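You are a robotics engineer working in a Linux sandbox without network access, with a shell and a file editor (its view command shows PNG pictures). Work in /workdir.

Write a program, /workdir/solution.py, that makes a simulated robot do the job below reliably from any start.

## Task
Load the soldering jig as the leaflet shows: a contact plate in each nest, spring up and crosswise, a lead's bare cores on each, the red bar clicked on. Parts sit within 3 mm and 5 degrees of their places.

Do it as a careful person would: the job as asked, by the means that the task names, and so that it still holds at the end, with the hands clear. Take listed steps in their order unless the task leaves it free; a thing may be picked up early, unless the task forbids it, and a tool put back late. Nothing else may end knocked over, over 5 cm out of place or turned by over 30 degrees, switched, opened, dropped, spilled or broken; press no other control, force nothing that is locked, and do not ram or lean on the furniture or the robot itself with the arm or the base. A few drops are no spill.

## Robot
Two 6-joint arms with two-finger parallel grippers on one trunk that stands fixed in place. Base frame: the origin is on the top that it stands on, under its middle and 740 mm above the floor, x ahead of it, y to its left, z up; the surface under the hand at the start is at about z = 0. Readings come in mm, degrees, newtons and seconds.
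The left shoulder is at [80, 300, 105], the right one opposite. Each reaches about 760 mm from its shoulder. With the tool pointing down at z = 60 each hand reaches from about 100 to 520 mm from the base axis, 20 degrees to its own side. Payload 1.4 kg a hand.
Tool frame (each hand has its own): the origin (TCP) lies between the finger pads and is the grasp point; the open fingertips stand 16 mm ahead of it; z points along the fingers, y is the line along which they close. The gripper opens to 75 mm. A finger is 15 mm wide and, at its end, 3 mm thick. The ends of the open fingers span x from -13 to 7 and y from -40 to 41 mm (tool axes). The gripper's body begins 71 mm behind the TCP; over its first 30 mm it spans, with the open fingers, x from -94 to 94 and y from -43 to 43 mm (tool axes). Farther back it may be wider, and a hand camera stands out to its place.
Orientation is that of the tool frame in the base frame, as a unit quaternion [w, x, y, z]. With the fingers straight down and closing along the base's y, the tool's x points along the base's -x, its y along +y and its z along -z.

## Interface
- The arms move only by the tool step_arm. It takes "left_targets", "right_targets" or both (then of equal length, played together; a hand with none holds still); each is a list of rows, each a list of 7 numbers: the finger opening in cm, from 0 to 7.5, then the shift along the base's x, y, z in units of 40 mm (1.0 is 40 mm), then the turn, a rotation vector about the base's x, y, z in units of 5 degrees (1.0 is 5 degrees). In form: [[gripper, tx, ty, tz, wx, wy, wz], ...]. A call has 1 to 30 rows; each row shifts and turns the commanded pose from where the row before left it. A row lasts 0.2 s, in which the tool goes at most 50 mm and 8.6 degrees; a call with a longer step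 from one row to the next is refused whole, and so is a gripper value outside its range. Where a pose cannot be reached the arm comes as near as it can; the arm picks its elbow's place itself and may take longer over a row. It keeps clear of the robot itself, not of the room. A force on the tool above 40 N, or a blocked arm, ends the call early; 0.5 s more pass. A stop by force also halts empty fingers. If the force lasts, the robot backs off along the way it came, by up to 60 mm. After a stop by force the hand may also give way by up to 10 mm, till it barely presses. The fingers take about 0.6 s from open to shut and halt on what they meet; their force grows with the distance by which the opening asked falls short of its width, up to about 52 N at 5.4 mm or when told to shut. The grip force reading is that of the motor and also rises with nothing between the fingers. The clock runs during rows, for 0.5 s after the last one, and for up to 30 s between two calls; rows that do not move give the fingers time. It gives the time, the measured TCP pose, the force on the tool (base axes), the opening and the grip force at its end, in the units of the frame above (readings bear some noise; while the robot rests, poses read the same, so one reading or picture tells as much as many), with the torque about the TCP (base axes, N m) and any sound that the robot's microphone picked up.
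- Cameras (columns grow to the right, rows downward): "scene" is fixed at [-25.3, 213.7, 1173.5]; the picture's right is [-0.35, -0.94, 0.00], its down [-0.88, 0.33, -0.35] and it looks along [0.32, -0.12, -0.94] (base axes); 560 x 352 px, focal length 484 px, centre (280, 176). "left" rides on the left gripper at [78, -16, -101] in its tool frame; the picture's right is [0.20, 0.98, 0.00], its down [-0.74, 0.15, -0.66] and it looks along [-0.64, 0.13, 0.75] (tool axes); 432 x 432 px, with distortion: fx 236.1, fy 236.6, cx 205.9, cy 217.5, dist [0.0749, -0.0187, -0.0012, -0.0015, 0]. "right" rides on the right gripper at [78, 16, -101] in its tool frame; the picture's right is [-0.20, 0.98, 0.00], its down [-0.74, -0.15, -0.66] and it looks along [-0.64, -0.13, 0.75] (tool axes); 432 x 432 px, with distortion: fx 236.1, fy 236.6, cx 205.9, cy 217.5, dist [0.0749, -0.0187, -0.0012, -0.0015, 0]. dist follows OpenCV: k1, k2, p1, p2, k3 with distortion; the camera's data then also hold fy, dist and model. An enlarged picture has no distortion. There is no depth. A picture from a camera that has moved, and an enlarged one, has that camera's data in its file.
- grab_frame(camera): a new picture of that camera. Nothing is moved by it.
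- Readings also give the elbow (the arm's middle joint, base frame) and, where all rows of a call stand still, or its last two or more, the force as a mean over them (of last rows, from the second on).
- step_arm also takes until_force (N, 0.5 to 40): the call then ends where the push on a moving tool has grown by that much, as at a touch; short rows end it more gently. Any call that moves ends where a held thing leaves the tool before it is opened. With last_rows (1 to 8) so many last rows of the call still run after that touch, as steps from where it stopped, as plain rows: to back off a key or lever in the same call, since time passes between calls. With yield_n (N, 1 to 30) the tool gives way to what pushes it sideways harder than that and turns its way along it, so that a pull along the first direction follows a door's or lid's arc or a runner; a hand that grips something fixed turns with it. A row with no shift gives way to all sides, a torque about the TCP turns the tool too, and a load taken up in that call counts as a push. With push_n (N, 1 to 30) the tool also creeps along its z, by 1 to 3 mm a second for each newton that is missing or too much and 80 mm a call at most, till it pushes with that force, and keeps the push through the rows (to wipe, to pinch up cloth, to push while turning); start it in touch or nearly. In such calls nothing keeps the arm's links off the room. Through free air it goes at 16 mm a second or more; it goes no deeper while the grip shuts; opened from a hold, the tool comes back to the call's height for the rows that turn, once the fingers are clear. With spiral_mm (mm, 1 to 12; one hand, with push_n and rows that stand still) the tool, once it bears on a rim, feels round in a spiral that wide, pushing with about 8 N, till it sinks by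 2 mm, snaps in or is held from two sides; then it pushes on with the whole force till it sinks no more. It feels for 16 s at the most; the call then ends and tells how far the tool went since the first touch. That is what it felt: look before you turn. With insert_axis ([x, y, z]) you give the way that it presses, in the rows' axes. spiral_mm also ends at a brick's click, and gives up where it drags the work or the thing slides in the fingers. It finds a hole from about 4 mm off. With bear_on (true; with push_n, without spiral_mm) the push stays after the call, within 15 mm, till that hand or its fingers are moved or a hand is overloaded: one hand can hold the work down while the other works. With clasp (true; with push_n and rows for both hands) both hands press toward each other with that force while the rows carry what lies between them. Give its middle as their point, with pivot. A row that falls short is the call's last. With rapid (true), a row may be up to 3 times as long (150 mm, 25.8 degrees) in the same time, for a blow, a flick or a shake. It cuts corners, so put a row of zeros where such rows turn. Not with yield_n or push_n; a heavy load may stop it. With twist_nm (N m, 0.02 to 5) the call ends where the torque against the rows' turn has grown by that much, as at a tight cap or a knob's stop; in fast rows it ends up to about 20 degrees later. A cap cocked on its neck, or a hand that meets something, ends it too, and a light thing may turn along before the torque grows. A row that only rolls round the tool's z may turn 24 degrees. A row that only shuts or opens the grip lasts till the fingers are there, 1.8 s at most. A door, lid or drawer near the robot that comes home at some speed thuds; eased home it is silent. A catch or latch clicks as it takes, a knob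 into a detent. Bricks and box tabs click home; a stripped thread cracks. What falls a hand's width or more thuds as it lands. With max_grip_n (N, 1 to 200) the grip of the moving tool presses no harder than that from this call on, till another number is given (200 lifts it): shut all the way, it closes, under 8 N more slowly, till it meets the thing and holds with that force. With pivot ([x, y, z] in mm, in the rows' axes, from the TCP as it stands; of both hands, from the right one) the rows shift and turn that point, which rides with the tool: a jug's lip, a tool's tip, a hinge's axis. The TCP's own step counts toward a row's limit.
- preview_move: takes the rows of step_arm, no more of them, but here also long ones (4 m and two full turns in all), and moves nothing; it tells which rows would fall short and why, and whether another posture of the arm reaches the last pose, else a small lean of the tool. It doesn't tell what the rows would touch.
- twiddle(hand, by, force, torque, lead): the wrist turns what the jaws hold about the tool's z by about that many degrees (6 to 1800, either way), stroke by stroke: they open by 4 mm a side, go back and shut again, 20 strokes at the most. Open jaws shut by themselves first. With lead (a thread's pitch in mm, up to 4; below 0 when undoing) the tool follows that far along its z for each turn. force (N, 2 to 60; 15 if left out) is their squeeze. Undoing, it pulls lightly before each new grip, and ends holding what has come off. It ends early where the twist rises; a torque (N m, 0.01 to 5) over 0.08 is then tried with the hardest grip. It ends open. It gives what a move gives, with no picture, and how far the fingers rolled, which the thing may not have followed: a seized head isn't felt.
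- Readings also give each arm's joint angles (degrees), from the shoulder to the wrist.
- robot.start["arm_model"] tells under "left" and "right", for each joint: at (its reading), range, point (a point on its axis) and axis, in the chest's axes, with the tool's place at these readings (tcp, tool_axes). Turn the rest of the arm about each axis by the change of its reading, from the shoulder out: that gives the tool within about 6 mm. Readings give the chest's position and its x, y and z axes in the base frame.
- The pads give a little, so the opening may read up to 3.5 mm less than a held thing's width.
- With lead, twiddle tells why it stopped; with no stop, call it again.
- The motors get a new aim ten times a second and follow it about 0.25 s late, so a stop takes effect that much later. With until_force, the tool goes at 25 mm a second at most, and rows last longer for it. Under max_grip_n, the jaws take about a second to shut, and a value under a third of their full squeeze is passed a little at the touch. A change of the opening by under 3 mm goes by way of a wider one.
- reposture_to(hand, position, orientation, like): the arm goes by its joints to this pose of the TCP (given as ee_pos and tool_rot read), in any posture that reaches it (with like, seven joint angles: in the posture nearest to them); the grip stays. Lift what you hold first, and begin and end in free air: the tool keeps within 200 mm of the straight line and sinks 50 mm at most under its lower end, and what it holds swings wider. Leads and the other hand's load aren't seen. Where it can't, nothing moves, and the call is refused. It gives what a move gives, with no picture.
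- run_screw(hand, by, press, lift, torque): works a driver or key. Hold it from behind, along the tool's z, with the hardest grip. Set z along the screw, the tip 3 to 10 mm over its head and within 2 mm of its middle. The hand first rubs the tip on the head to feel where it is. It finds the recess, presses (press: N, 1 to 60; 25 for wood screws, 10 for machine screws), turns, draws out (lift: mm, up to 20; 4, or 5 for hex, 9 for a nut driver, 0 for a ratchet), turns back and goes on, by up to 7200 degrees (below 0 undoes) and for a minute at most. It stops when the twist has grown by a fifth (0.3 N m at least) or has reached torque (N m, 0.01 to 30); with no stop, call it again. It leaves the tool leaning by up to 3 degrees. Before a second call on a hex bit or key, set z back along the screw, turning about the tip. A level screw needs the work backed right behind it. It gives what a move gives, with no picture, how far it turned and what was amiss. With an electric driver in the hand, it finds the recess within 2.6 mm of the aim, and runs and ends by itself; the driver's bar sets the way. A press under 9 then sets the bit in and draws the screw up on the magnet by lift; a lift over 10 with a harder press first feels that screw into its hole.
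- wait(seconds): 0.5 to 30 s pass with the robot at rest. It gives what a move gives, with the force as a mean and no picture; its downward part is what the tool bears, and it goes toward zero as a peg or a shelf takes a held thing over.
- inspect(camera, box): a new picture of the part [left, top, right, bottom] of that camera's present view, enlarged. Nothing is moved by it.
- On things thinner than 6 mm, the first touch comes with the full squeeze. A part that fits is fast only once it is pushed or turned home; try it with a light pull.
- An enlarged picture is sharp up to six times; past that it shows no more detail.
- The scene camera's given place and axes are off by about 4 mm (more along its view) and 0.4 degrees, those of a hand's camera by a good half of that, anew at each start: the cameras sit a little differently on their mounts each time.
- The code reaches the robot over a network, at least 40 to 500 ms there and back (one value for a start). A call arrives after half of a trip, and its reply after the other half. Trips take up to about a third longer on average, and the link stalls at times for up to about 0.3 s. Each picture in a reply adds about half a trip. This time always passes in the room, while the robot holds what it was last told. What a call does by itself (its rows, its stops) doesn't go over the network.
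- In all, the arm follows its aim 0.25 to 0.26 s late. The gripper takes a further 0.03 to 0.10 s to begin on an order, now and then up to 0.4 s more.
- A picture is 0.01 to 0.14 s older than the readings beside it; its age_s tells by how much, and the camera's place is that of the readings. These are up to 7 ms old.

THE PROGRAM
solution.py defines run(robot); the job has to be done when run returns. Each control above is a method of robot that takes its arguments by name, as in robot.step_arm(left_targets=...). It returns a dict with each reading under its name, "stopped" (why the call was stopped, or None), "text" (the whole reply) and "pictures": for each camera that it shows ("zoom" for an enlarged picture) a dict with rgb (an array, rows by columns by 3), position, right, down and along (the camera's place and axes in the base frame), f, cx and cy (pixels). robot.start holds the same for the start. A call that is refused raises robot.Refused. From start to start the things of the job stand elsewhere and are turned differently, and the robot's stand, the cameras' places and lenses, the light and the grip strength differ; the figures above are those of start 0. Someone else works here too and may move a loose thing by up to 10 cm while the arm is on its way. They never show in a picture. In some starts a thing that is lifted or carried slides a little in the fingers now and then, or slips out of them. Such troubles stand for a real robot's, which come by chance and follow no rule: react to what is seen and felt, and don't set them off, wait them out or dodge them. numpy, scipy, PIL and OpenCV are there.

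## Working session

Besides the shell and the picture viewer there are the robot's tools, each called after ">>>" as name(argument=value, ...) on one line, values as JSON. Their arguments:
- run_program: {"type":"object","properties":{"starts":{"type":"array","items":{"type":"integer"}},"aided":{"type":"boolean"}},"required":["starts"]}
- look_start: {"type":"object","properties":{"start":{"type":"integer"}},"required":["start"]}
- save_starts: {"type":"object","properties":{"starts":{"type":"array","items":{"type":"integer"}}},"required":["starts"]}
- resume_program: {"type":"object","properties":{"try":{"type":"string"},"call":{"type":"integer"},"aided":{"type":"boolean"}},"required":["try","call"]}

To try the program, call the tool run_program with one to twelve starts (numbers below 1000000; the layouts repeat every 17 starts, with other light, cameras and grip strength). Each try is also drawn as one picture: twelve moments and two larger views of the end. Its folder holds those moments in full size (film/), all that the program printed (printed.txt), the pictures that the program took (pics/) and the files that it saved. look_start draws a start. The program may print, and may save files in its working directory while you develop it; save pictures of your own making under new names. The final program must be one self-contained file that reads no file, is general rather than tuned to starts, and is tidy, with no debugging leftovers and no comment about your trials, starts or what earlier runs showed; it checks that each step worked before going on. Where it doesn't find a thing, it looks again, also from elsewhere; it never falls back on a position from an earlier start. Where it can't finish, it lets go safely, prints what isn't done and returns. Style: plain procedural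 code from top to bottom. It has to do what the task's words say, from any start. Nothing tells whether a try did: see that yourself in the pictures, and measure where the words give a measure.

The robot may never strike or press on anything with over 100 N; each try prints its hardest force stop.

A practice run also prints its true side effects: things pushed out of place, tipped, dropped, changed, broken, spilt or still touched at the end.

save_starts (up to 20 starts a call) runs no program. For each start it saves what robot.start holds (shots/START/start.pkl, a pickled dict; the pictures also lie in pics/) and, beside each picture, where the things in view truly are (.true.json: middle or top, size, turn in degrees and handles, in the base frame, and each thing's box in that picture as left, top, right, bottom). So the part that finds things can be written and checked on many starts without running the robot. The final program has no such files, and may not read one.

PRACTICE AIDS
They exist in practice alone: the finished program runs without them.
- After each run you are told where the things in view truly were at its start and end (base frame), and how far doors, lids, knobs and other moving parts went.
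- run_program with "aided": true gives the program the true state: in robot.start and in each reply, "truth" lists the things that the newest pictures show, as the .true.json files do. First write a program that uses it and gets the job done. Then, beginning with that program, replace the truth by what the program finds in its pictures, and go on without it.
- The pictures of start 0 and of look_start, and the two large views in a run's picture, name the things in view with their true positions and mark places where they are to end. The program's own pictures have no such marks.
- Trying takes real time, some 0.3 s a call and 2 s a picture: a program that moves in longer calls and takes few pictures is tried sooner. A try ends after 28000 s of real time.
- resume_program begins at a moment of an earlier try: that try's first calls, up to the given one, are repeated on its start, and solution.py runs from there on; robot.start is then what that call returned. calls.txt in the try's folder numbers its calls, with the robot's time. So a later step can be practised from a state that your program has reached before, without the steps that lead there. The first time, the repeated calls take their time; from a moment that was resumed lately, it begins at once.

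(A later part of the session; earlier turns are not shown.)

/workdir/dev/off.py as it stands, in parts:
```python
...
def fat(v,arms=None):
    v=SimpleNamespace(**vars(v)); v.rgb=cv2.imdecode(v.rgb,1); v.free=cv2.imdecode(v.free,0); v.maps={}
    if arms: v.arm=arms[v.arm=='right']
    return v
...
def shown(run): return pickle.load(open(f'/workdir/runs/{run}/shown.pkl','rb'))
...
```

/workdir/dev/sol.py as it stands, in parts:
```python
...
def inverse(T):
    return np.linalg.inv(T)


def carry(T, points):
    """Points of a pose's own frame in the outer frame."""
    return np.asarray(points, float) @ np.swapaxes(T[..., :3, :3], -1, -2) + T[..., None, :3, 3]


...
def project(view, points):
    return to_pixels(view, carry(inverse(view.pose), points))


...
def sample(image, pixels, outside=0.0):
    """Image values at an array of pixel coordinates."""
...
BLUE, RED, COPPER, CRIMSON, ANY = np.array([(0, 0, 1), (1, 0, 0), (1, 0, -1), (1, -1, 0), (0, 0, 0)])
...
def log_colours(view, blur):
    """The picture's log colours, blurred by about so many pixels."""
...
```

```bash
cd /workdir && cat dev/t_job.py dev/rec.py dev/off.py dev/see.py dev/build.py tmp/p.py; ls runs; du -sh runs; df -h . | tail -1
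```

```text
def run(robot):
    robot=Rec(robot)
    try:
        if robot.t>1: job=restore(robot,open('/workdir/tmp/resume.txt').read().strip())
        else:
            job=new_job(robot); note('set up',set_up(job),[len(a.sightings) for a in job.arms])
            spot_parts(job,survey(job)+job.views)
        for kind in (PLATE,LEAD,BAR):
            ok=load(job,kind); note('LOADED',kind.name,ok)
            if not ok: break
        checkpoint(job)
        if ok:
            bar=parts_of(job,BAR,True)[0]; arm=bar.seen_by
            ok=is_clicked(arm) or press_bar(job,arm,bar)
            note('CLICKED',ok,arm.heard)
        for a in job.arms: park(job,a)
        print('ok' if ok else 'FAILED',kind.name,[a.heard for a in job.arms])
    except Exception: note(traceback.format_exc()); print(traceback.format_exc())
    finish()
import pickle, time, traceback, copy, os
np.set_printoptions(precision=1, suppress=True, linewidth=170)
REC=None; LIMIT=1500
class Rec:
    def __init__(s, robot):
        global REC; REC=s
        s._r=robot; s.start=robot.start; s.Refused=robot.Refused; s.n=0; s.truth={}; s.t=robot.start.get('t',0); s.views=[]; s.shown=[]; s.reply=robot.start; s.note(robot.start); s.file=open('log.txt','w')
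    def note(s,r):
        for t in r.get('truth') or []: s.truth[(t['name'],tuple(t['centre']))]=t
    def __getattr__(s,n):
        def f(**k):
            if s.t>LIMIT: raise TimeoutError('dev limit')
            r=getattr(s._r,n)(**k); s.n+=1; s.note(r); s.t=r.get('t',s.t); s.reply=r
            if n!='inspect':
                odd=[l for l in r['text'].split('\n') if any(w in l for w in ('leant','out of reach','thud','sound','click','heard'))]
                if r['stopped'] or odd or r.get('heard'): note('   !',r['stopped'],odd,r.get('heard'))
            return r
        return f
def slim(v):
    v=SimpleNamespace(**vars(v)); v.maps={}; v.arm=v.arm.side; v.rgb=cv2.imencode('.jpg',v.rgb,[1,96])[1]; v.free=cv2.imencode('.png',v.free)[1]; return v
def note(what,*a):
    if what in('examine','sight'):
        th,r,V=a; REC.shown.append((REC.n,what,th.kind.name,th.pose,r.pose,r.share,[slim(v) for v in V]))
        a=(th.kind.name,'#%d'%(len(REC.shown)-1),'at',r.pose[:3,3],'yaw %.0f tilt %.0f'%(yaw_of(r.pose),tilt_of(r.pose)),'moved',difference(r.pose,th.pose),'share %.2f/%d'%(r.share,r.edges))
    print(REC.n,'%.0f'%REC.t,what,*['%.2f'%x if isinstance(x,float) else x for x in a],file=REC.file,flush=True)
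def checkpoint(job):
    j=copy.copy(job); j.views=[]; j.arms=[copy.copy(a) for a in job.arms]; j.things=[copy.copy(t) for t in job.things]
    for a in j.arms: a.robot=None; a.sightings=[]; a.lens={k:v for k,v in a.lens.items() if k!='rgb'}; a.held=None; a.grasp=None
    for t in j.things: t.kind=t.kind.name; t.seen_by=t.seen_by and t.seen_by.side
    import gzip; pickle.dump(j,gzip.open('cp%d.pkl'%REC.n,'wb',1)); note('checkpoint')
def restore(robot,path):
    import gzip; job=pickle.load(gzip.open(path)); robot.n=int(path.split('cp')[-1][:-4])
    for a in job.arms: a.robot=robot
    for t in job.things: t.kind=globals()[t.kind.upper()]; t.seen_by={a.side:a for a in job.arms}.get(t.seen_by)
    return job
def finish():
    pickle.dump(REC.shown,open('shown.pkl','wb')); pickle.dump(REC.views,open('views.pkl','wb'))
_spot=spot_parts
def spot_parts(job,views):
    _spot(job,views); REC.views.append([slim(v) for v in views])
    note('spotted',*['%s%s%.2f'%(t.kind.name[0],carry(t.pose,[t.kind.middle])[0].round().astype(int),t.score) for t in job.things if t.place is None])
_align=align
def align(arm):
    r=_align(arm); note('    align',carry(r.pose,[tool_pose(arm)[:3,3]])[0]-tool_pose(arm)[:3,3],difference(r.pose,np.eye(4))[3:].round(2).tolist(),'%.2f/%d'%(r.share,r.edges)); return r
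import sys,pickle,glob,time,json; sys.path.insert(0,'/workdir/dev')
import subprocess; subprocess.run(['python3','/workdir/dev/build.py'])
import sol
sol.note=lambda *a:None
from sol import *
np.set_printoptions(precision=2,suppress=True,linewidth=170)
def replay(run):
    """arms and views rebuilt from a recording"""
    d=pickle.load(open(f'/workdir/runs/{run}/rec.pkl','rb'))
    class R:
        start=d['start']
        def inspect(s=None,**k): return R.cur
    arms={s:new_arm(R,s) for s in('left','right')}; views=[]
    for i,(n,k,r) in enumerate(d['log']):
        if n=='step_arm': take_readings(arms['left' if 'left_targets' in k else 'right'],r)
        if n=='inspect' and k['camera'] in arms: R.cur=r; v=look(arms[k['camera']]); v.i=i; views.append(v)
    return d,list(arms.values()),views
def draw(v,items=(),sc=1,mask=False,text=None):
    im=cv2.resize(v.rgb[:,:,::-1],None,fx=sc,fy=sc,interpolation=cv2.INTER_CUBIC if sc>=1 else cv2.INTER_AREA).copy()
    if mask:
        for c in cv2.findContours(v.free,cv2.RETR_LIST,cv2.CHAIN_APPROX_NONE)[0]: cv2.polylines(im,[((c+.5)*sc).astype(np.int32)],True,(255,128,0))
    for k,(shape,T) in enumerate(items):
        P=carry(T,shape(carry(inverse(T),[v.pose[:3,3]])[0])[:,:3]); P=P[carry(inverse(v.pose),P)[:,2]>20]
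        for u,w in (project(v,P)+.5)*sc-.5:
            if abs(u)<3000 and abs(w)<3000: cv2.circle(im,(int(round(u*8)),int(round(w*8))),6,[(0,255,0),(0,255,255),(255,255,0),(255,0,255)][k%4],-1,cv2.LINE_AA,3)
    if text: cv2.putText(im,text,(3,14),0,.45,(0,255,255),1)
    return im
def grid(g,cols):
    H=max(i.shape[0] for i in g);W=max(i.shape[1] for i in g)
    g=[cv2.copyMakeBorder(i,0,H-i.shape[0],0,W-i.shape[1],0) for i in g]
    while len(g)%cols: g.append(np.zeros_like(g[0]))
    return np.vstack([np.hstack(g[i:i+cols]) for i in range(0,len(g),cols)])
def show(g,cols=4): cv2.imwrite('/workdir/tmp/m.png',grid(list(g),cols))
def load(run):
    d=pickle.load(open(f'/workdir/runs/{run}/rec.pkl','rb'))
    for t in d['job'].things: t.kind=getattr(sol,t.kind.upper())
    return d
def base_of(job,k=0):
    a=job.arms[k]; return a.base@pose(a.errors[:3],a.errors[3:6])
def true_base(d):
    """robot base in the jig frame, from the truth of the fixed stock (tin at jig (260,-510))"""
    tin=[t for t in d['truth'] if 'tin' in t['name']][0]['centre']; return pose((253-tin[0],-510-tin[1],0))
def true_pose(d,t):
    return true_base(d)@pose(t['centre'],(0,0,t['yaw']+90*('stripped' in t['name'])))
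from scipy.optimize import least_squares
def learn_shape(mk,P0,S,groups,rounds=(2.5,2,1.5,1,.8,.5,.5),sig=(3,3,1.5,1,1,1)):
    """groups: list of [views,T]; fits params and poses"""
    p=np.array(P0,float); n=len(p); T0=[T for _,T in groups]
    for R in rounds:
        obs=[]
        for gi,(V,T) in enumerate(groups):
            for v in V:
                eye=carry(inverse(T),[v.pose[:3,3]])[0]; E=mk(p)(eye); W=carry(T,E[:,:3]); px=project(v,W)
                nn=unit(project(v,W+.1*E[:,3:6]@T[:3,:3].T)-px)[:,::-1]*(1,-1); sc=v.f/np.linalg.norm(eye); w=max(.8,R*sc/5)
                st=np.diff(sample(log_colours(v,w),px[:,None]+nn[:,None]*w*np.arange(-6.5,7)[:,None]),axis=1)
                g=np.where(E[:,None,6:].any(-1),(st*E[:,None,6:]).sum(-1),abs(st).max(-1))
                i=g[:,1:-1].argmax(1)+1; k=np.arange(len(g)); a,b,c=g[k,i-1],g[k,i],g[k,i+1]
                ok=(b>.03)&(b>a)&(b>c)&(sample(v.free,px)>.99); off=w*(i-6+.5*(a-c)/np.minimum(a-2*b+c,-1e-6))
                obs.append((gi,v,eye,px+nn*off[:,None],nn,ok,sc))
        def res(x):
            out=[(x[:n]-P0)/S]; Ts=[nudged(T,x[n+6*j:n+6*j+6]) for j,(_,T) in enumerate(groups)]; f=mk(x[:n])
            out+=[difference(T,t0)/sig for T,t0 in zip(Ts,T0)]
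            for gi,v,eye,px,nn,ok,sc in obs:
                E=f(eye)
                out.append(((project(v,carry(Ts[gi],E[:,:3]))-px)*nn).sum(1)[ok]/sc/(R/3) if len(E)==len(ok) else np.zeros(ok.sum()))
            return np.concatenate(out)
        x=np.r_[p,np.zeros(6*len(groups))]; r0=res(x); J=np.array([(res(x+1e-4*e)-r0)/1e-4 for e in np.eye(len(x))]).T; dx=0*x
        for _ in range(8):
            w=1/(1+(r0+J@dx)**2)**2; w[:len(x)]=1; dx=-np.linalg.solve(J.T@(J*w[:,None]),J.T@(w*r0))
        x=x+dx; p=x[:n]; e=np.median(abs(r0+J@dx))*R/3
        for j,g in enumerate(groups): g[1]=nudged(g[1],x[n+6*j:n+6*j+6])
    print(p,'median mm',round(e,3)); return p
def centre_of(kind,T):
    return carry(T,[{'plate':(0,0,7),'lead':(83.3,0,0),'bar':(0,0,14)}[kind.name]])[0]
def compare(d,kind,T,truth=None):
    c=centre_of(kind,T); L=[t for t in (truth or d['truth']) if {'plate':'contact','lead':'stripped','bar':'bar'}[kind.name] in t['name']]
    t=min(L,key=lambda t:np.linalg.norm(true_pose(d,t)[:3,3]-c)); P=true_pose(d,t)
    return f"{kind.name} at {np.round(P[:3,3]).astype(int)} err {np.round(c-P[:3,3],1)} yaw {wrapped(yaw_of(T)-yaw_of(P)):.0f} tilt {tilt_of(T):.0f}/{t['tilt']}"
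def fat(v,arms=None):
    v=SimpleNamespace(**vars(v)); v.rgb=cv2.imdecode(v.rgb,1); v.free=cv2.imdecode(v.free,0); v.maps={}
    if arms: v.arm=arms[v.arm=='right']
    return v
KIND={'plate':PLATE,'lead':LEAD,'bar':BAR}
def shown(run): return pickle.load(open(f'/workdir/runs/{run}/shown.pkl','rb'))
def cp(run,n=None):
    import gzip
    f=f'/workdir/runs/{run}/cp{n}.pkl' if n else sorted(glob.glob(f'/workdir/runs/{run}/cp*.pkl'),key=lambda f:int(f.split('cp')[-1][:-4]))[0]
    job=pickle.load(gzip.open(f))
    for t in job.things: t.kind=KIND[t.kind]; t.seen_by={a.side:a for a in job.arms}.get(t.seen_by)
    return job
# see.py scale cols run:idx,idx ... : draw recorded fits
import sys; sys.path.insert(0,'/workdir/dev')
from off import *
out=[]
for arg in sys.argv[3:]:
    run,idx=arg.split(':'); S=shown(run)
    for i in idx.split(','):
        n,what,k,T0,T,share,V=S[int(i)][:7]
        for v in V: out.append(draw(fat(v),[(KIND[k].shape,T)],float(sys.argv[1]),mask=True,text=f'{run[-7:]} #{i} {share:.2f}'))
show(out,int(sys.argv[2]))
import sys,glob
src=''.join(open(f).read() for f in sorted(glob.glob('/workdir/src/p*.py')))
open('/workdir/dev/sol.py','w').write(src)
if len(sys.argv)>1 and sys.argv[1]=='final': open('/workdir/solution.py','w').write(src)
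elif len(sys.argv)>1: open('/workdir/solution.py','w').write(src+'\n'+open('/workdir/dev/rec.py').read()+'\n'+open(f'/workdir/dev/{sys.argv[2]}.py').read())
# planner over all layouts, from truth
import sys; sys.path.insert(0,'/workdir/dev')
from off import *
for s in map(int,sys.argv[1:]):
    T={}
    for f in glob.glob(f'shots/{s}/**/*.true.json',recursive=True):
        d=json.load(open(f)); d=d if isinstance(d,list) else d.get('things',d)
        for t in d: T[(t['name'],tuple(t['centre']))]=t
    T=list(T.values()); tin=[t for t in T if 'tin' in t['name']]
    o=np.array([tin[0]['centre'][0]-253,tin[0]['centre'][1]+510,0]) if tin else {0:(377,0,0),10:(327,0,0),16:(327,-50,0)}[s]
    class R: start=pickle.load(open(f'shots/{s}/start.pkl','rb'))
    job=new_job(R)
    for a in job.arms: a.base=pose(-np.array(o))
    job.fixed=fixed_heights(job.arms); job.far=widened(job.fixed,46); job.boards=np.zeros_like(job.fixed); job.unseen=job.fixed>9999
    for t in T:
        P=pose(np.array(t['centre'])-o,(0,0,t['yaw']))
        k=PLATE if 'contact' in t['name'] else LEAD if 'stripped' in t['name'] else BAR if 'clamp bar' in t['name'] else None
        if k: job.things.append(SimpleNamespace(kind=k,place=None,failures=0,pose=P@{'plate':pose((0,0,-7)),'lead':pose(turn=(0,0,90))@pose((-83.3,0,0)),'bar':pose((0,0,-14))}[k.name]))
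        elif 'rack' in t['name'] or 'board' in t['name']:
            h=np.array(t['size'])/2; L=carry(inverse(P),map_points(0)); job.boards[(abs(L[...,:2])<h[:2]).all(-1)]=18
    out=[]; t0=time.time()
    for k in (PLATE,LEAD,BAR):
        L=[t for t in job.things if t.kind is k]; free=list(range(len(k.places)))
        for th in L:
            st=''
            for n in range(5):
                idx=free
                m=plan(job,th,k.places[idx],k.grasps,k.lying)
                if m is None: st+='FAIL'; break
                th.pose=m.target; st+=m.arm.side[0].upper()+'%.0f'%m.effort
                if m.goal is not None: st+='>%d'%idx[m.goal]; free.remove(idx[m.goal]); break
            out.append(st)
        out.append('|')
    print(s,o[:2],*out,'%.0fs'%(time.time()-t0),flush=True)
002_start1
003_start3
004_start3
005_start3
006_start5
007_start3
008_start0
008_start2
009_start2
010_start10
010_start4
010_start6
011_start13
011_start8
011_start9
012_start15
013_start0
014_start0
014_start9
015_start13
015_start17
016_start13
017_start0
017_start11
017_start4
017_start6
018_start12
018_start5
019_start12
020_start12
021_start1
021_start2
022_start34
022_start37
022_start38
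022_start40
022_start41
022_start44
022_start47
022_start49
1.6G	runs
/dev/vda        252G  3.2G   78G   4% /
```

```bash
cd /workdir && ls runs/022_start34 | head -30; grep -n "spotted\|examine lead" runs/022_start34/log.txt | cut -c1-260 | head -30
```

```text
calls.txt
cp116.pkl
cp136.pkl
cp159.pkl
cp182.pkl
cp212.pkl
cp496.pkl
cp526.pkl
cp557.pkl
cp585.pkl
cp739.pkl
film
film.png
log.txt
pics
printed.txt
shown.pkl
solution.py
views.pkl
16:114 179 spotted b[  58 -450   12]0.80 l[-88 464   4]0.96 l[ 38 382  20]0.81 l[-12 254  20]0.71 l[-122   32   20]0.70 l[64 40 20]0.63 l[-94 -18  28]0.51 p[-148 -300    4]0.82 p[ 124 -192    4]0.81 p[  48 -246   20]0.69 p[ 10 -70  12]0.58 p[-8 90 12]0.55
153:254 426 examine lead #46 at [-116.8  112.2   21.8] yaw -93 tilt 2 moved [  9.5 162.1   1.8  -0.8  -3.5 179.6] share 0.43/308
154:258 433 examine lead #47 at [ 69.6 -37.8  18.3] yaw 93 tilt 1 moved [ 1.3  4.1 -1.7 -0.4  0.5 -0.5] share 0.27/308
155:262 438 examine lead #48 at [ 67.9 -39.5  20. ] yaw 92 tilt 1 moved [-0.4  2.4 -0.  -0.2 -0.5 -0.6] share 0.26/308
156:266 443 examine lead #49 at [-96.9 -87.5  26.8] yaw 90 tilt 1 moved [-2.9 12.5 -1.2  0.   0.5 -0.1] share 0.27/308
157:270 447 examine lead #50 at [-94.7 -87.   23.3] yaw 90 tilt 1 moved [-0.7 13.  -4.7  0.3  0.5  0.2] share 0.27/308
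158:329 521 spotted b[  58 -452   12]0.82 l[-90 462   4]0.97 l[ 36 382  20]0.89 l[-122   34   20]0.75 l[-18 254  20]0.69 l[-94  -8  28]0.58 l[64 40 20]0.53
159:334 539 examine lead #51 at [-116.2  113.3   18.6] yaw -94 tilt 1 moved [ 10.1 161.2  -1.4  -0.4  -1.1 179.2] share 0.41/308
160:338 544 examine lead #52 at [-95.8 -88.6  24.8] yaw 90 tilt 0 moved [-1.8  1.4 -3.2  0.1  0.1  0.1] share 0.28/308
161:342 548 examine lead #53 at [-97. -89.  29.] yaw 90 tilt 0 moved [-3.   1.   1.  -0.2  0.2 -0.1] share 0.26/308
162:346 554 examine lead #54 at [ 67.7 -39.6  19.5] yaw 93 tilt 0 moved [-0.5  2.3 -0.5  0.   0.5 -0.3] share 0.27/308
163:350 558 examine lead #55 at [ 69.8 -40.3  17.7] yaw 92 tilt 1 moved [ 1.6  1.6 -2.3 -0.6 -0.2 -0.9] share 0.27/308
164:403 626 spotted b[  56 -450   12]0.83 l[-88 464   4]0.98 l[ 30 380  28]0.80 l[-122   34   20]0.71 l[-18 254  20]0.66 l[66 28 20]0.65 l[-94  -8  28]0.56
165:408 642 examine lead #56 at [-115.5  113.8   17.2] yaw -94 tilt 1 moved [ 10.8 161.7  -2.8  -0.5  -1.3 179.3] share 0.43/308
166:412 648 examine lead #57 at [ 69.3 -40.   18. ] yaw 92 tilt 1 moved [-1.  13.9 -2.  -0.8 -0.1 -1.1] share 0.29/308
167:416 652 examine lead #58 at [ 70.3 -40.3  17.4] yaw 92 tilt 1 moved [-0.  13.6 -2.6 -0.5 -0.  -0.8] share 0.26/308
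168:420 658 examine lead #59 at [-96.3 100.7  25.9] yaw -90 tilt 1 moved [  -2.3  190.7   -2.1   -0.5    0.7 -179.7] share 0.27/308
169:424 662 examine lead #60 at [-94.7  80.2  23.3] yaw -90 tilt 0 moved [  -0.7  170.2   -4.7    0.     0.1 -179.8] share 0.27/308
170:475 730 spotted b[  58 -452   12]0.80 l[-88 464   4]0.97 l[ 40 382  20]0.80 l[-122   36   20]0.74 l[ -6 256  20]0.67 l[64 40 20]0.59 l[-94   6  28]0.56 l[ 72 156   4]0.50
171:480 747 examine lead #61 at [-116.5  110.6   20. ] yaw -93 tilt 1 moved [  9.8 156.5   0.    0.6  -2.2 179.5] share 0.43/308
172:484 753 examine lead #62 at [ 70.5 -40.8  17.2] yaw 92 tilt 0 moved [ 2.2  1.1 -2.8 -0.4 -0.2 -0.6] share 0.29/308
173:488 758 examine lead #63 at [ 65.9 -38.4  21.7] yaw 92 tilt 1 moved [-2.4  3.5  1.7 -1.  -1.  -1.4] share 0.26/308
174:492 764 examine lead #64 at [-95.8  83.9  25.3] yaw -90 tilt 0 moved [  -1.8  159.9   -2.7   -0.3    0.4 -179.9] share 0.26/308
175:496 769 examine lead #65 at [-94.6  82.2  23.5] yaw -90 tilt 1 moved [  -0.6  158.2   -4.5    0.2    1.1 -179.6] share 0.28/308
208:526 820 examine lead #72 at [-139.8  397.9    7.9] yaw 52 tilt 1 moved [-0.2 -2.4  3.9 -0.1  0.6  0.9] share 0.42/308
243:557 874 examine lead #78 at [-45.1 358.4  22.3] yaw 16 tilt 1 moved [-5.9 -2.4  2.3 -0.1 -0.5  0.7] share 0.42/308
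272:585 920 examine lead #85 at [-85.4 248.8   9.8] yaw 6 tilt 7 moved [  2.2   1.4 -10.2   1.2  -6.8  -0.2] share 0.46/308
297:610 961 examine lead #92 at [137.7 160.2  -3.9] yaw 180 tilt 0 moved [147.7   4.2  -7.9  -0.4  -0.3 179.9] share 0.24/308
298:614 966 examine lead #93 at [129.3 160.6  -7.2] yaw -180 tilt 0 moved [ 139.3    4.6  -11.2   -0.8   -0.1 -179.9] share 0.24/308
299:669 1035 spotted b[  60 -452   12]0.81 l[-94   4  28]0.44
```

```bash
cd /workdir && grep -n "spotted\|examine lead" runs/022_start40/log.txt | cut -c1-260 | head -20; cat runs/022_start34/printed.txt | tail -5
```

```text
16:108 163 spotted b[  -8 -446   12]0.64 l[-78 508   4]0.91 l[-102  174    4]0.90 l[-92 314  28]0.74 l[-92 266  20]0.70 l[66 36 20]0.69 l[-94   4  28]0.47 p[ -38 -358    4]0.80 p[-136 -342   12]0.76 p[  74 -174    4]0.74 p[   4 -212    4]0.68 p[-162  414   28]
202:290 474 examine lead #57 at [ 64.8 -42.5  20.2] yaw 86 tilt 4 moved [ 3.1  3.3  0.2 -2.9 -2.  -0.6] share 0.37/308
203:294 480 examine lead #58 at [ 65.9 -50.9  19. ] yaw 89 tilt 1 moved [ 4.2 -5.  -1.   0.9  0.7  2.4] share 0.27/308
204:298 485 examine lead #59 at [-97.4  95.7  31.8] yaw -90 tilt 0 moved [  -3.4  173.7    3.8   -0.3    0.4 -179.9] share 0.24/308
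205:302 489 examine lead #60 at [-97.   97.3  33.2] yaw -90 tilt 0 moved [  -3.   175.3    5.2   -0.2    0.6 -179.9] share 0.26/308
206:358 555 spotted b[  -6 -446   12]0.55 l[-102  174    4]0.90 l[-64 516  12]0.85 l[-94 266  20]0.69 l[66 36 20]0.67 l[-92 314  20]0.63 l[-94   4  28]0.55 p[-160  338   12]0.47
207:362 564 examine lead #61 at [ 65.1 -41.5  19.9] yaw 87 tilt 1 moved [ 3.4  4.4 -0.1 -1.4 -0.4  0.4] share 0.37/308
208:366 568 examine lead #62 at [ 63.3 -41.3  22.2] yaw 87 tilt 3 moved [ 1.6  4.6  2.2 -2.4 -1.8 -0.2] share 0.33/308
209:370 573 examine lead #63 at [-95.1 103.3  27.8] yaw -90 tilt 0 moved [ -1.1 181.3  -0.2  -0.5  -0.1 179.9] share 0.25/308
210:374 577 examine lead #64 at [-96.7  84.1  30.7] yaw -90 tilt 0 moved [ -2.7 162.1   2.7  -0.2   0.7 179.8] share 0.25/308
211:430 640 spotted b[  -8 -446   12]0.62 l[-72 512   4]0.90 l[-102  174    4]0.87 l[-92 266  20]0.69 l[-92 314  20]0.68 l[66 36 20]0.64 l[-92   4  28]0.55 p[-164  418   28]0.69 p[-164  344    4]0.64 p[ -82 -674   28]0.54
212:434 649 examine lead #65 at [ 64.4 -41.5  21.6] yaw 87 tilt 3 moved [ 2.7  4.4  1.6 -2.2 -1.6 -0.3] share 0.37/308
213:438 655 examine lead #66 at [ 65.  -52.   19.8] yaw 89 tilt 1 moved [ 3.3 -6.2 -0.2  0.6  0.3  1.9] share 0.28/308
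214:442 659 examine lead #67 at [-96.2  87.5  29.6] yaw -90 tilt 1 moved [  -4.2  165.5    1.6    0.8    0.6 -180. ] share 0.25/308
215:446 664 examine lead #68 at [-96.4  97.9  30.1] yaw -90 tilt 0 moved [ -4.4 175.9   2.1   0.1   0.4 179.8] share 0.24/308
216:502 729 spotted b[  -8 -446   12]0.57 l[-102  174    4]0.89 l[-68 514   4]0.88 l[-92 266  20]0.72 l[66 36 20]0.67 l[-90 314  20]0.65 l[-92  -4  28]0.54 p[ -80 -668   28]0.54
217:506 741 examine lead #69 at [ 64.  -41.3  21.6] yaw 87 tilt 3 moved [ 2.3  4.6  1.6 -2.2 -1.8 -0.2] share 0.37/308
218:510 746 examine lead #70 at [ 63.4 -41.4  22.3] yaw 87 tilt 3 moved [ 1.7  4.5  2.3 -2.4 -1.7 -0.3] share 0.34/308
219:514 752 examine lead #71 at [-95.2  87.5  27.4] yaw -90 tilt 1 moved [ -3.2 173.5  -0.6  -0.9   0.3 179.8] share 0.25/308
220:518 757 examine lead #72 at [-96.4  96.4  29.9] yaw -90 tilt 0 moved [ -4.4 182.4   1.9   0.2  -0.3 180. ] share 0.25/308
FAILED lead ['', '']
```

```bash
cd /workdir && python3 dev/see.py 1.15 4 022_start34:46,47,49 022_start40:57
```

```text
(no output)
```

View /workdir/tmp/m.png

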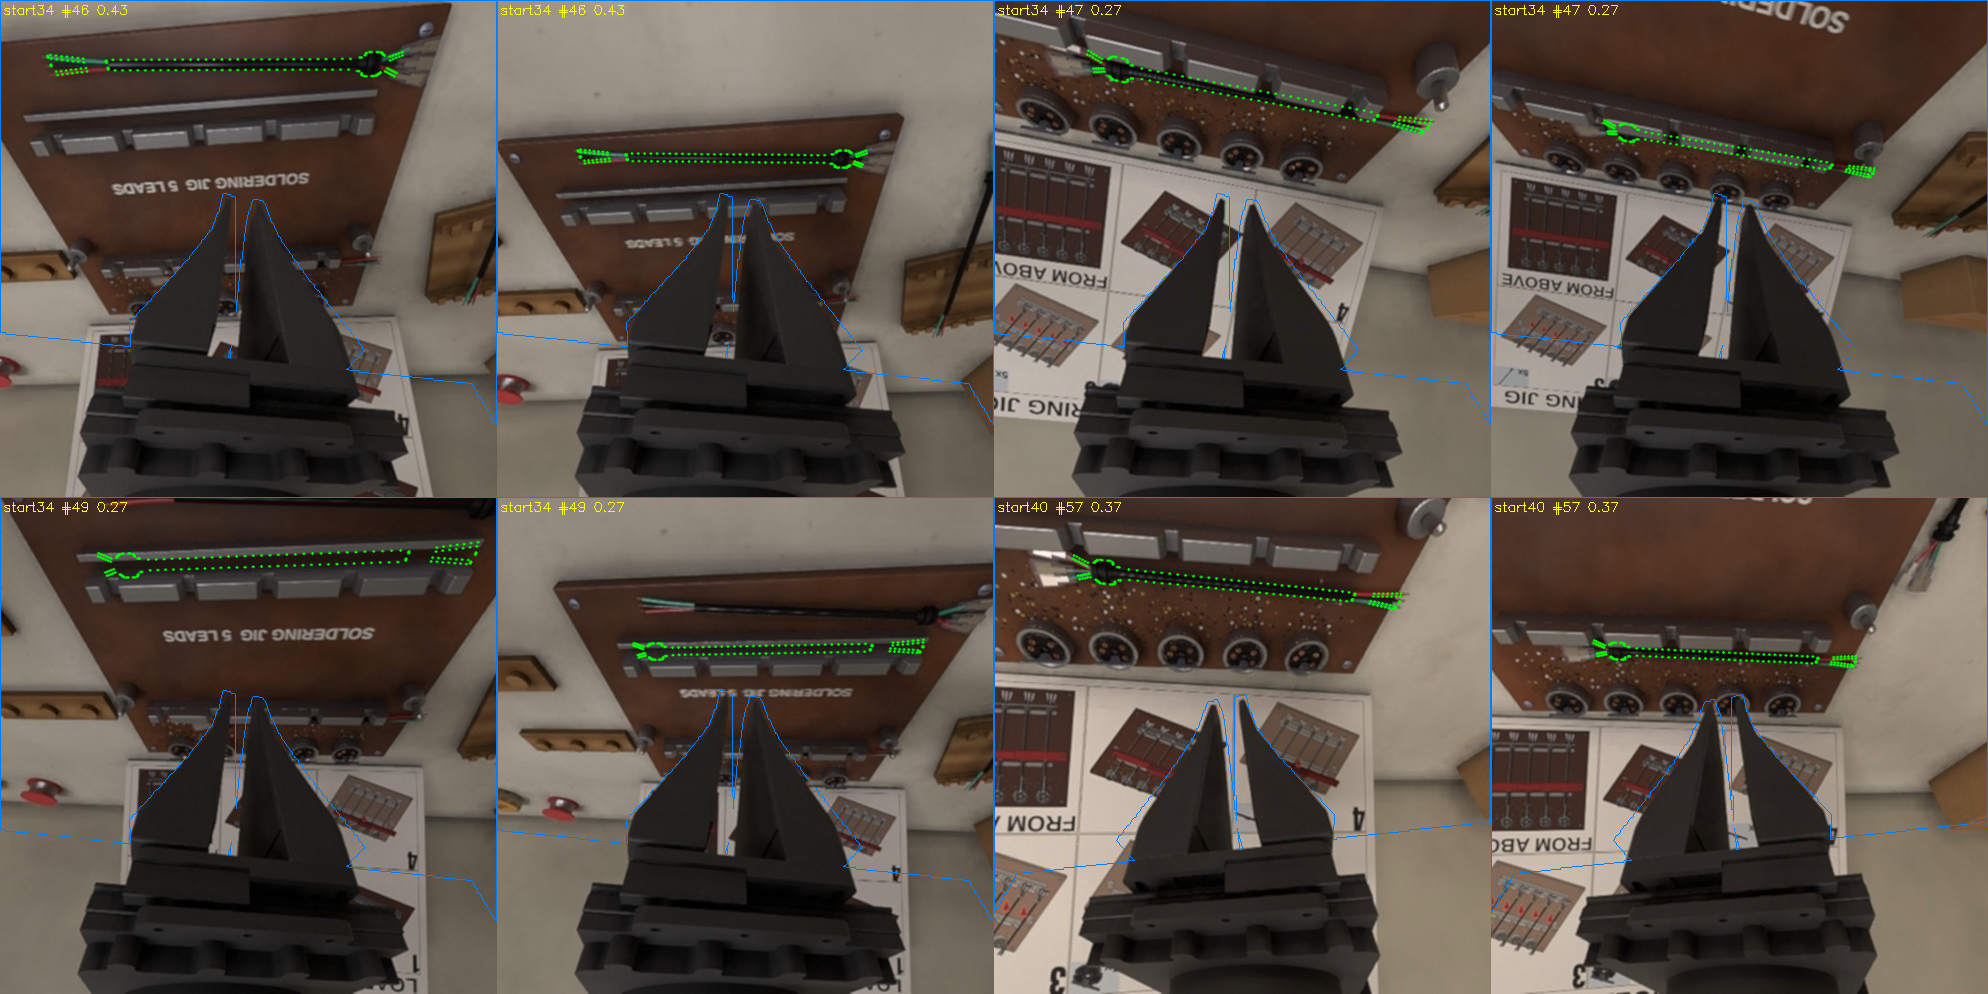

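```bash
cd /workdir && cat > tmp/c.py <<'E'
import sys; sys.path.insert(0,'/workdir/dev')
from off import *
def cores(views,T):
    xs=np.r_[np.linspace(184,202,7)]; 
    P=np.array([(x,np.interp(x,(180,204),(2.4,4.7)),-.4) for x in xs]+[(x,np.interp(x,(-18,-9.5),(5.8,2.7)),np.interp(x,(-18,-9.5),(-1.7,-.6))) for x in np.linspace(-17,-10,4)])
    out=[]
    for v in views:
        W=carry(T,np.array([P,P*(1,-1,1)])); px=project(v,W); ok=(sample(v.free,px)>.99).all(0)&(carry(inverse(v.pose),W)[...,2]>30).all(0)
        c=sample(log_colours(v,1),px)@CRIMSON
        out+=list((c[0]-c[1])[ok])
    return (np.mean(out) if out else np.nan),len(out)
for run in sorted(glob.glob('runs/022*')):
    S=shown(run[5:]); row=[]
    for i,(n,what,k,T0,T,share,V) in enumerate(S):
        if k=='lead':
            c,m=cores([fat(v) for v in V],T)
            row.append((what,i,share,c,m,T[:3,3].round().astype(int).tolist()))
    for w in('examine','sight'):
        R=[r for r in row if r[0]==w]
        print(run[-2:],w,' '.join('%d:%.2f/%.2f'%(r[1],r[2],r[3]) for r in sorted(R,key=lambda r:-1 if np.isnan(r[3]) else r[3])[:22 if w=='examine' else 7]))
E
python3 tmp/c.py
```

```text
34 examine 50:0.27/-0.06 52:0.28/-0.06 49:0.27/-0.05 53:0.26/-0.04 95:0.28/0.02 94:0.27/0.06 60:0.27/0.06 64:0.26/0.07 65:0.28/0.07 59:0.27/0.08 97:0.19/0.10 92:0.24/0.18 93:0.24/0.24 96:0.28/0.59 78:0.42/0.66 47:0.27/0.68 54:0.27/0.72 63:0.26/0.74 48:0.26/0.74 62:0.29/0.83 72:0.42/0.83 55:0.27/0.84
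34 sight 73:0.59/1.87 68:0.47/1.95 67:0.41/1.95 74:0.62/1.98 79:0.58/1.99 80:0.65/2.06 87:0.66/2.08
37 examine 58:0.48/0.79 65:0.55/0.82 52:0.63/0.85 46:0.52/0.87 36:0.58/0.92 72:0.44/1.21 74:0.48/1.25 71:0.41/1.25 73:0.40/1.28 75:0.47/1.28
37 sight 66:0.51/1.83 67:0.57/1.84 59:0.47/1.84 41:0.67/1.85 42:0.52/1.87 53:0.57/1.88 37:0.50/1.91
38 examine 51:0.25/0.13 52:0.25/0.15 59:0.53/0.77 72:0.49/0.77 80:0.54/0.83 66:0.53/0.83 53:0.55/0.87 89:0.37/1.01 91:0.41/1.09 90:0.44/1.10 93:0.40/1.11 88:0.36/1.11 92:0.40/1.11 87:0.42/1.12 103:0.40/1.14 106:0.40/1.17 102:0.38/1.18 104:0.38/1.23 105:0.37/1.27 107:0.42/1.30
38 sight 58:0.51/nan 54:0.43/0.16 55:0.63/1.60 67:0.55/1.82 73:0.48/1.87 60:0.49/1.90 68:0.64/1.94
40 examine 64:0.25/0.16 63:0.25/0.16 75:0.25/0.17 79:0.25/0.17 59:0.24/0.17 80:0.27/0.17 72:0.25/0.18 76:0.26/0.18 60:0.26/0.19 68:0.24/0.19 71:0.25/0.19 67:0.25/0.19 74:0.30/0.74 78:0.32/0.75 73:0.32/0.81 62:0.33/0.84 66:0.28/0.84 70:0.34/0.85 58:0.27/0.86 61:0.37/0.87 65:0.37/0.90 69:0.37/0.92
40 sight 
41 examine 53:0.34/0.14 54:0.33/0.16 55:0.51/0.87 61:0.59/0.87 67:0.56/0.90 73:0.60/0.90 79:0.63/0.92 85:0.38/1.27 88:0.38/1.29 86:0.39/1.30 89:0.45/1.31 87:0.39/1.31
41 sight 68:0.60/1.84 69:0.66/1.87 62:0.64/1.92 63:0.66/1.94 57:0.61/1.97 56:0.54/1.97 74:0.61/1.98
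44 examine 46:0.28/0.01 47:0.28/0.02 96:0.25/0.41 45:0.40/0.69 94:0.38/0.72 123:0.33/0.73 78:0.59/0.77 84:0.58/0.80 127:0.38/0.84 55:0.60/0.85 61:0.57/0.86 126:0.48/0.88 95:0.40/0.94 93:0.38/0.95 92:0.41/0.95 98:0.45/0.98 100:0.41/0.99 139:0.30/1.00 138:0.30/1.04 48:0.56/1.06 137:0.38/1.09 124:0.41/1.10
44 sight 103:0.69/1.36 116:0.57/1.52 115:0.57/1.57 104:0.57/1.62 129:0.39/1.68 130:0.53/1.73 132:0.58/1.73
47 examine 110:0.58/0.86 91:0.56/0.88 98:0.55/0.89 104:0.55/0.89 84:0.56/0.92 133:0.39/1.06 119:0.40/1.07 120:0.41/1.08 135:0.42/1.13 131:0.44/1.13 132:0.36/1.14 121:0.41/1.16 122:0.38/1.22 134:0.44/1.25 116:0.37/1.25 123:0.40/1.27 117:0.34/1.27 118:0.35/1.30
47 sight 92:0.52/1.30 93:0.63/1.46 105:0.60/1.84 106:0.69/1.96 100:0.69/1.96 111:0.56/1.98 99:0.60/1.98
49 examine 138:0.41/-0.33 87:0.46/-0.15 45:0.32/0.17 46:0.33/0.17 121:0.44/0.25 120:0.38/0.31 153:0.38/0.42 105:0.51/0.72 119:0.49/0.75 135:0.49/0.78 68:0.61/0.93 47:0.64/0.94 54:0.61/0.97 106:0.46/1.04 104:0.45/1.06 74:0.68/1.06 136:0.43/1.08 134:0.49/1.08 62:0.68/1.08 89:0.46/1.11 116:0.40/1.22 131:0.39/1.24
49 sight 76:0.56/nan 77:0.46/nan 79:0.50/nan 80:0.53/nan 81:0.49/nan 82:0.52/nan 83:0.47/nan
```

```bash
cd /workdir && grep -n "plan \|left \[\|examine plate\|LOADED\|CLICK" runs/022_start41/log.txt | grep -v settled | cut -c1-200 | sed -n 1,60p
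```

```text
17:116 197 examine plate #0 at [-128.8 -357.9    1.3] yaw 19 tilt 0 moved [-0.8  0.1 -1.2  0.2  0.1 19.4] share 0.67/123
19:116 197 plan plate left 4 2.42 [118.3 100.   22. ] tilt 0 [ -3.    3.6  22.9 -15.7 -15.7 -89. ] 12
20:119 213 examine plate #1 at [-128.8 -359.2    3.2] yaw 20 tilt 1 moved [-0.  -1.3  1.9 -1.6 -0.1  0.1] share 0.65/122
44:141 251 left [ 0.6 -1.5  2.5 -1.8 -0.9 -1. ]
45:143 254 examine plate #8 at [  43.2 -217.7    0.8] yaw -71 tilt 1 moved [  1.2   0.3  -1.7  -0.7   0.3 -71.1] share 0.62/114
47:143 254 plan plate left 2 1.69 [118.3   0.   22. ] tilt 0 [-3.  -1.6 22.6  7.9 -7.9 89.8] 12
69:164 288 left [-0.6 -0.4  0.2 -0.2  0.3  0.1]
70:166 292 examine plate #15 at [ -39.7 -181.     0.5] yaw -1 tilt 0 moved [ 0.3 -1.  -2.   0.  -0.2 -1.2] share 0.69/123
72:166 292 plan plate left 2 1.24 [118.3  50.   22. ] tilt 0 [ -3.   -0.5  21.8   0.    0.  -90. ] 12
99:190 331 left [ 0.  -0.2  2.  -0.2 -0.4  0.1]
100:192 336 examine plate #21 at [-170.  -284.2   17.5] yaw -166 tilt 35 moved [  -0.    -2.2   -1.   -22.9   45.5 -162. ] share 0.53/109
102:192 336 plan plate left 0 5.27 [ 118.3 -100.    22. ] tilt 0 [ -3.   -6.5  22.3  27.4 -27.4  86.9] 12
121:211 365 left [ 0.6 -0.   1.4  2.8 -0.8  0. ]
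122:213 370 examine plate #28 at [-39.6 -64.   12.3] yaw -46 tilt 0 moved [  0.4  -0.    1.8  -0.   -0.1 -45.5] share 0.70/124
124:213 370 plan plate left 0 1.37 [118.3 -50.   22. ] tilt 0 [ -3.   -0.5  21.8   0.    0.  -90. ] 12
142:232 403 left [-0.1  0.1 -0.   1.4  0.2 -0.1]
144:235 406 examine plate #34 at [118.7  98.9  21.6] yaw 179 tilt 4 moved [ 0.4 -1.1 -0.4 -3.  -2.5 -1.2] share 0.45/123
146:238 408 examine plate #35 at [117.5   0.9  22.1] yaw 180 tilt 0 moved [-0.8  0.9  0.1 -0.3  0.1 -0.1] share 0.64/125
148:241 411 examine plate #36 at [118.1  50.7  22.4] yaw 180 tilt 0 moved [-0.2  0.7  0.4  0.  -0.  -0. ] share 0.57/125
150:244 414 examine plate #37 at [118.5 -97.5  23.9] yaw -180 tilt 2 moved [ 0.2  2.5  1.9  1.8 -1.   0.5] share 0.47/126
152:247 419 examine plate #38 at [120.6 -98.8  22. ] yaw 178 tilt 3 moved [ 2.3  1.2 -0.   3.4 -0.9 -2. ] share 0.49/106
154:250 421 examine plate #39 at [118.8 -51.2  22.5] yaw -180 tilt 0 moved [ 0.5 -1.2  0.5  0.  -0.2  0.2] share 0.63/109
155:252 424 examine plate #40 at [ 119.  -100.3   23.8] yaw -180 tilt 7 moved [ 0.1 -0.3  0.4  4.1 -0.9  0.1] share 0.57/117
157:252 424 plan plate left 0 3.87 [ 118.3 -100.    22. ] tilt 0 [ -3.   -4.6  22.5  15.7  15.7 -89. ] 12
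182:275 458 left [-0.   0.2  0.8 -0.1 -0.4 -0. ]
184:278 461 examine plate #48 at [118.9  99.2  21.5] yaw 179 tilt 3 moved [ 0.6 -0.8 -0.5 -1.3 -2.3 -1.1] share 0.47/125
186:281 463 examine plate #49 at [117.6   0.8  22.4] yaw -180 tilt 1 moved [-0.7  0.8  0.4 -0.2  0.5  0. ] share 0.62/125
188:284 466 examine plate #50 at [118.   50.9  22.1] yaw 180 tilt 0 moved [-0.3  0.9  0.1 -0.   0.1 -0. ] share 0.59/125
190:287 472 examine plate #51 at [ 119.1 -100.7   21.9] yaw -180 tilt 0 moved [ 0.8 -0.7 -0.1  0.3 -0.2  0.3] share 0.57/111
192:290 474 examine plate #52 at [119.1 -51.1  22.2] yaw -179 tilt 1 moved [ 0.8 -1.1  0.2  0.3 -0.6  0.5] share 0.56/106
193:290 474 LOADED plate True
198:302 491 plan lead left 4 1.10 [-92.8 100.   27.5] tilt 0 [58.5  0.   9.5  0.   0.   0. ] 16
217:321 523 left [ 0.1 -0.2  0.7 -0.   0.1 -0. ]
220:325 528 plan lead left 3 2.13 [-92.8  50.   27.5] tilt 0 [58.5  0.   9.5  0.   0.   0. ] 16
242:346 560 left [ 0.2 -0.2  0.3 -0.2  0.6  0. ]
245:350 566 plan lead left 2 1.62 [-92.8   0.   27.5] tilt 0 [58.5  0.   9.5  0.   0.   0. ] 16
264:369 596 left [ 0.3 -0.1  0.   0.   0.6  0.1]
267:373 601 plan lead left 1 2.12 [-92.8 -50.   27.5] tilt 0 [58.5  0.   9.5  0.   0.   0. ] 16
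286:392 632 left [ 0.2 -0.1 -0.   0.1  0.4 -0.1]
289:396 637 plan lead left 0 2.81 [ -92.8 -100.    27.5] tilt 0 [58.5  0.   9.5  0.   0.   0. ] 16
308:415 667 left [ 0.1 -0.3 -0.1  0.4  0.2  0.2]
324:445 690 LOADED lead True
327:450 702 plan bar right 1 11.86 [21.8  0.  31.7] tilt 0 [ -6.5   0.   29.    0.  -35.    0. ] 28
355:474 739 left [ 0.1 -0.7  1.3 -0.2 -1.5  0.2]
356:474 739 LOADED bar True
358:474 739 CLICKED True snap
```

```bash
cd /workdir && python3 dev/see.py 0.9 5 022_start49:76,87,138,121 022_start38:54,58 022_start34:96 022_start41:34,48 022_start44:14; ls runs/022_start41/film runs/022_start41/pics | head -30
```

```text
runs/022_start41/film:
00_0s.png
01_28s.png
02_53s.png
03_98s.png
04_133s.png
05_169s.png
06_222s.png
07_278s.png
08_355s.png
09_500s.png
10_619s.png
11_746s.png

runs/022_start41/pics:
000_left.json
000_left.png
000_right.json
000_right.png
000_scene.json
000_scene.png
002_zoom.json
002_zoom.png
004_zoom.json
004_zoom.png
007_zoom.json
007_zoom.png
009_zoom.json
009_zoom.png
011_zoom.json
```

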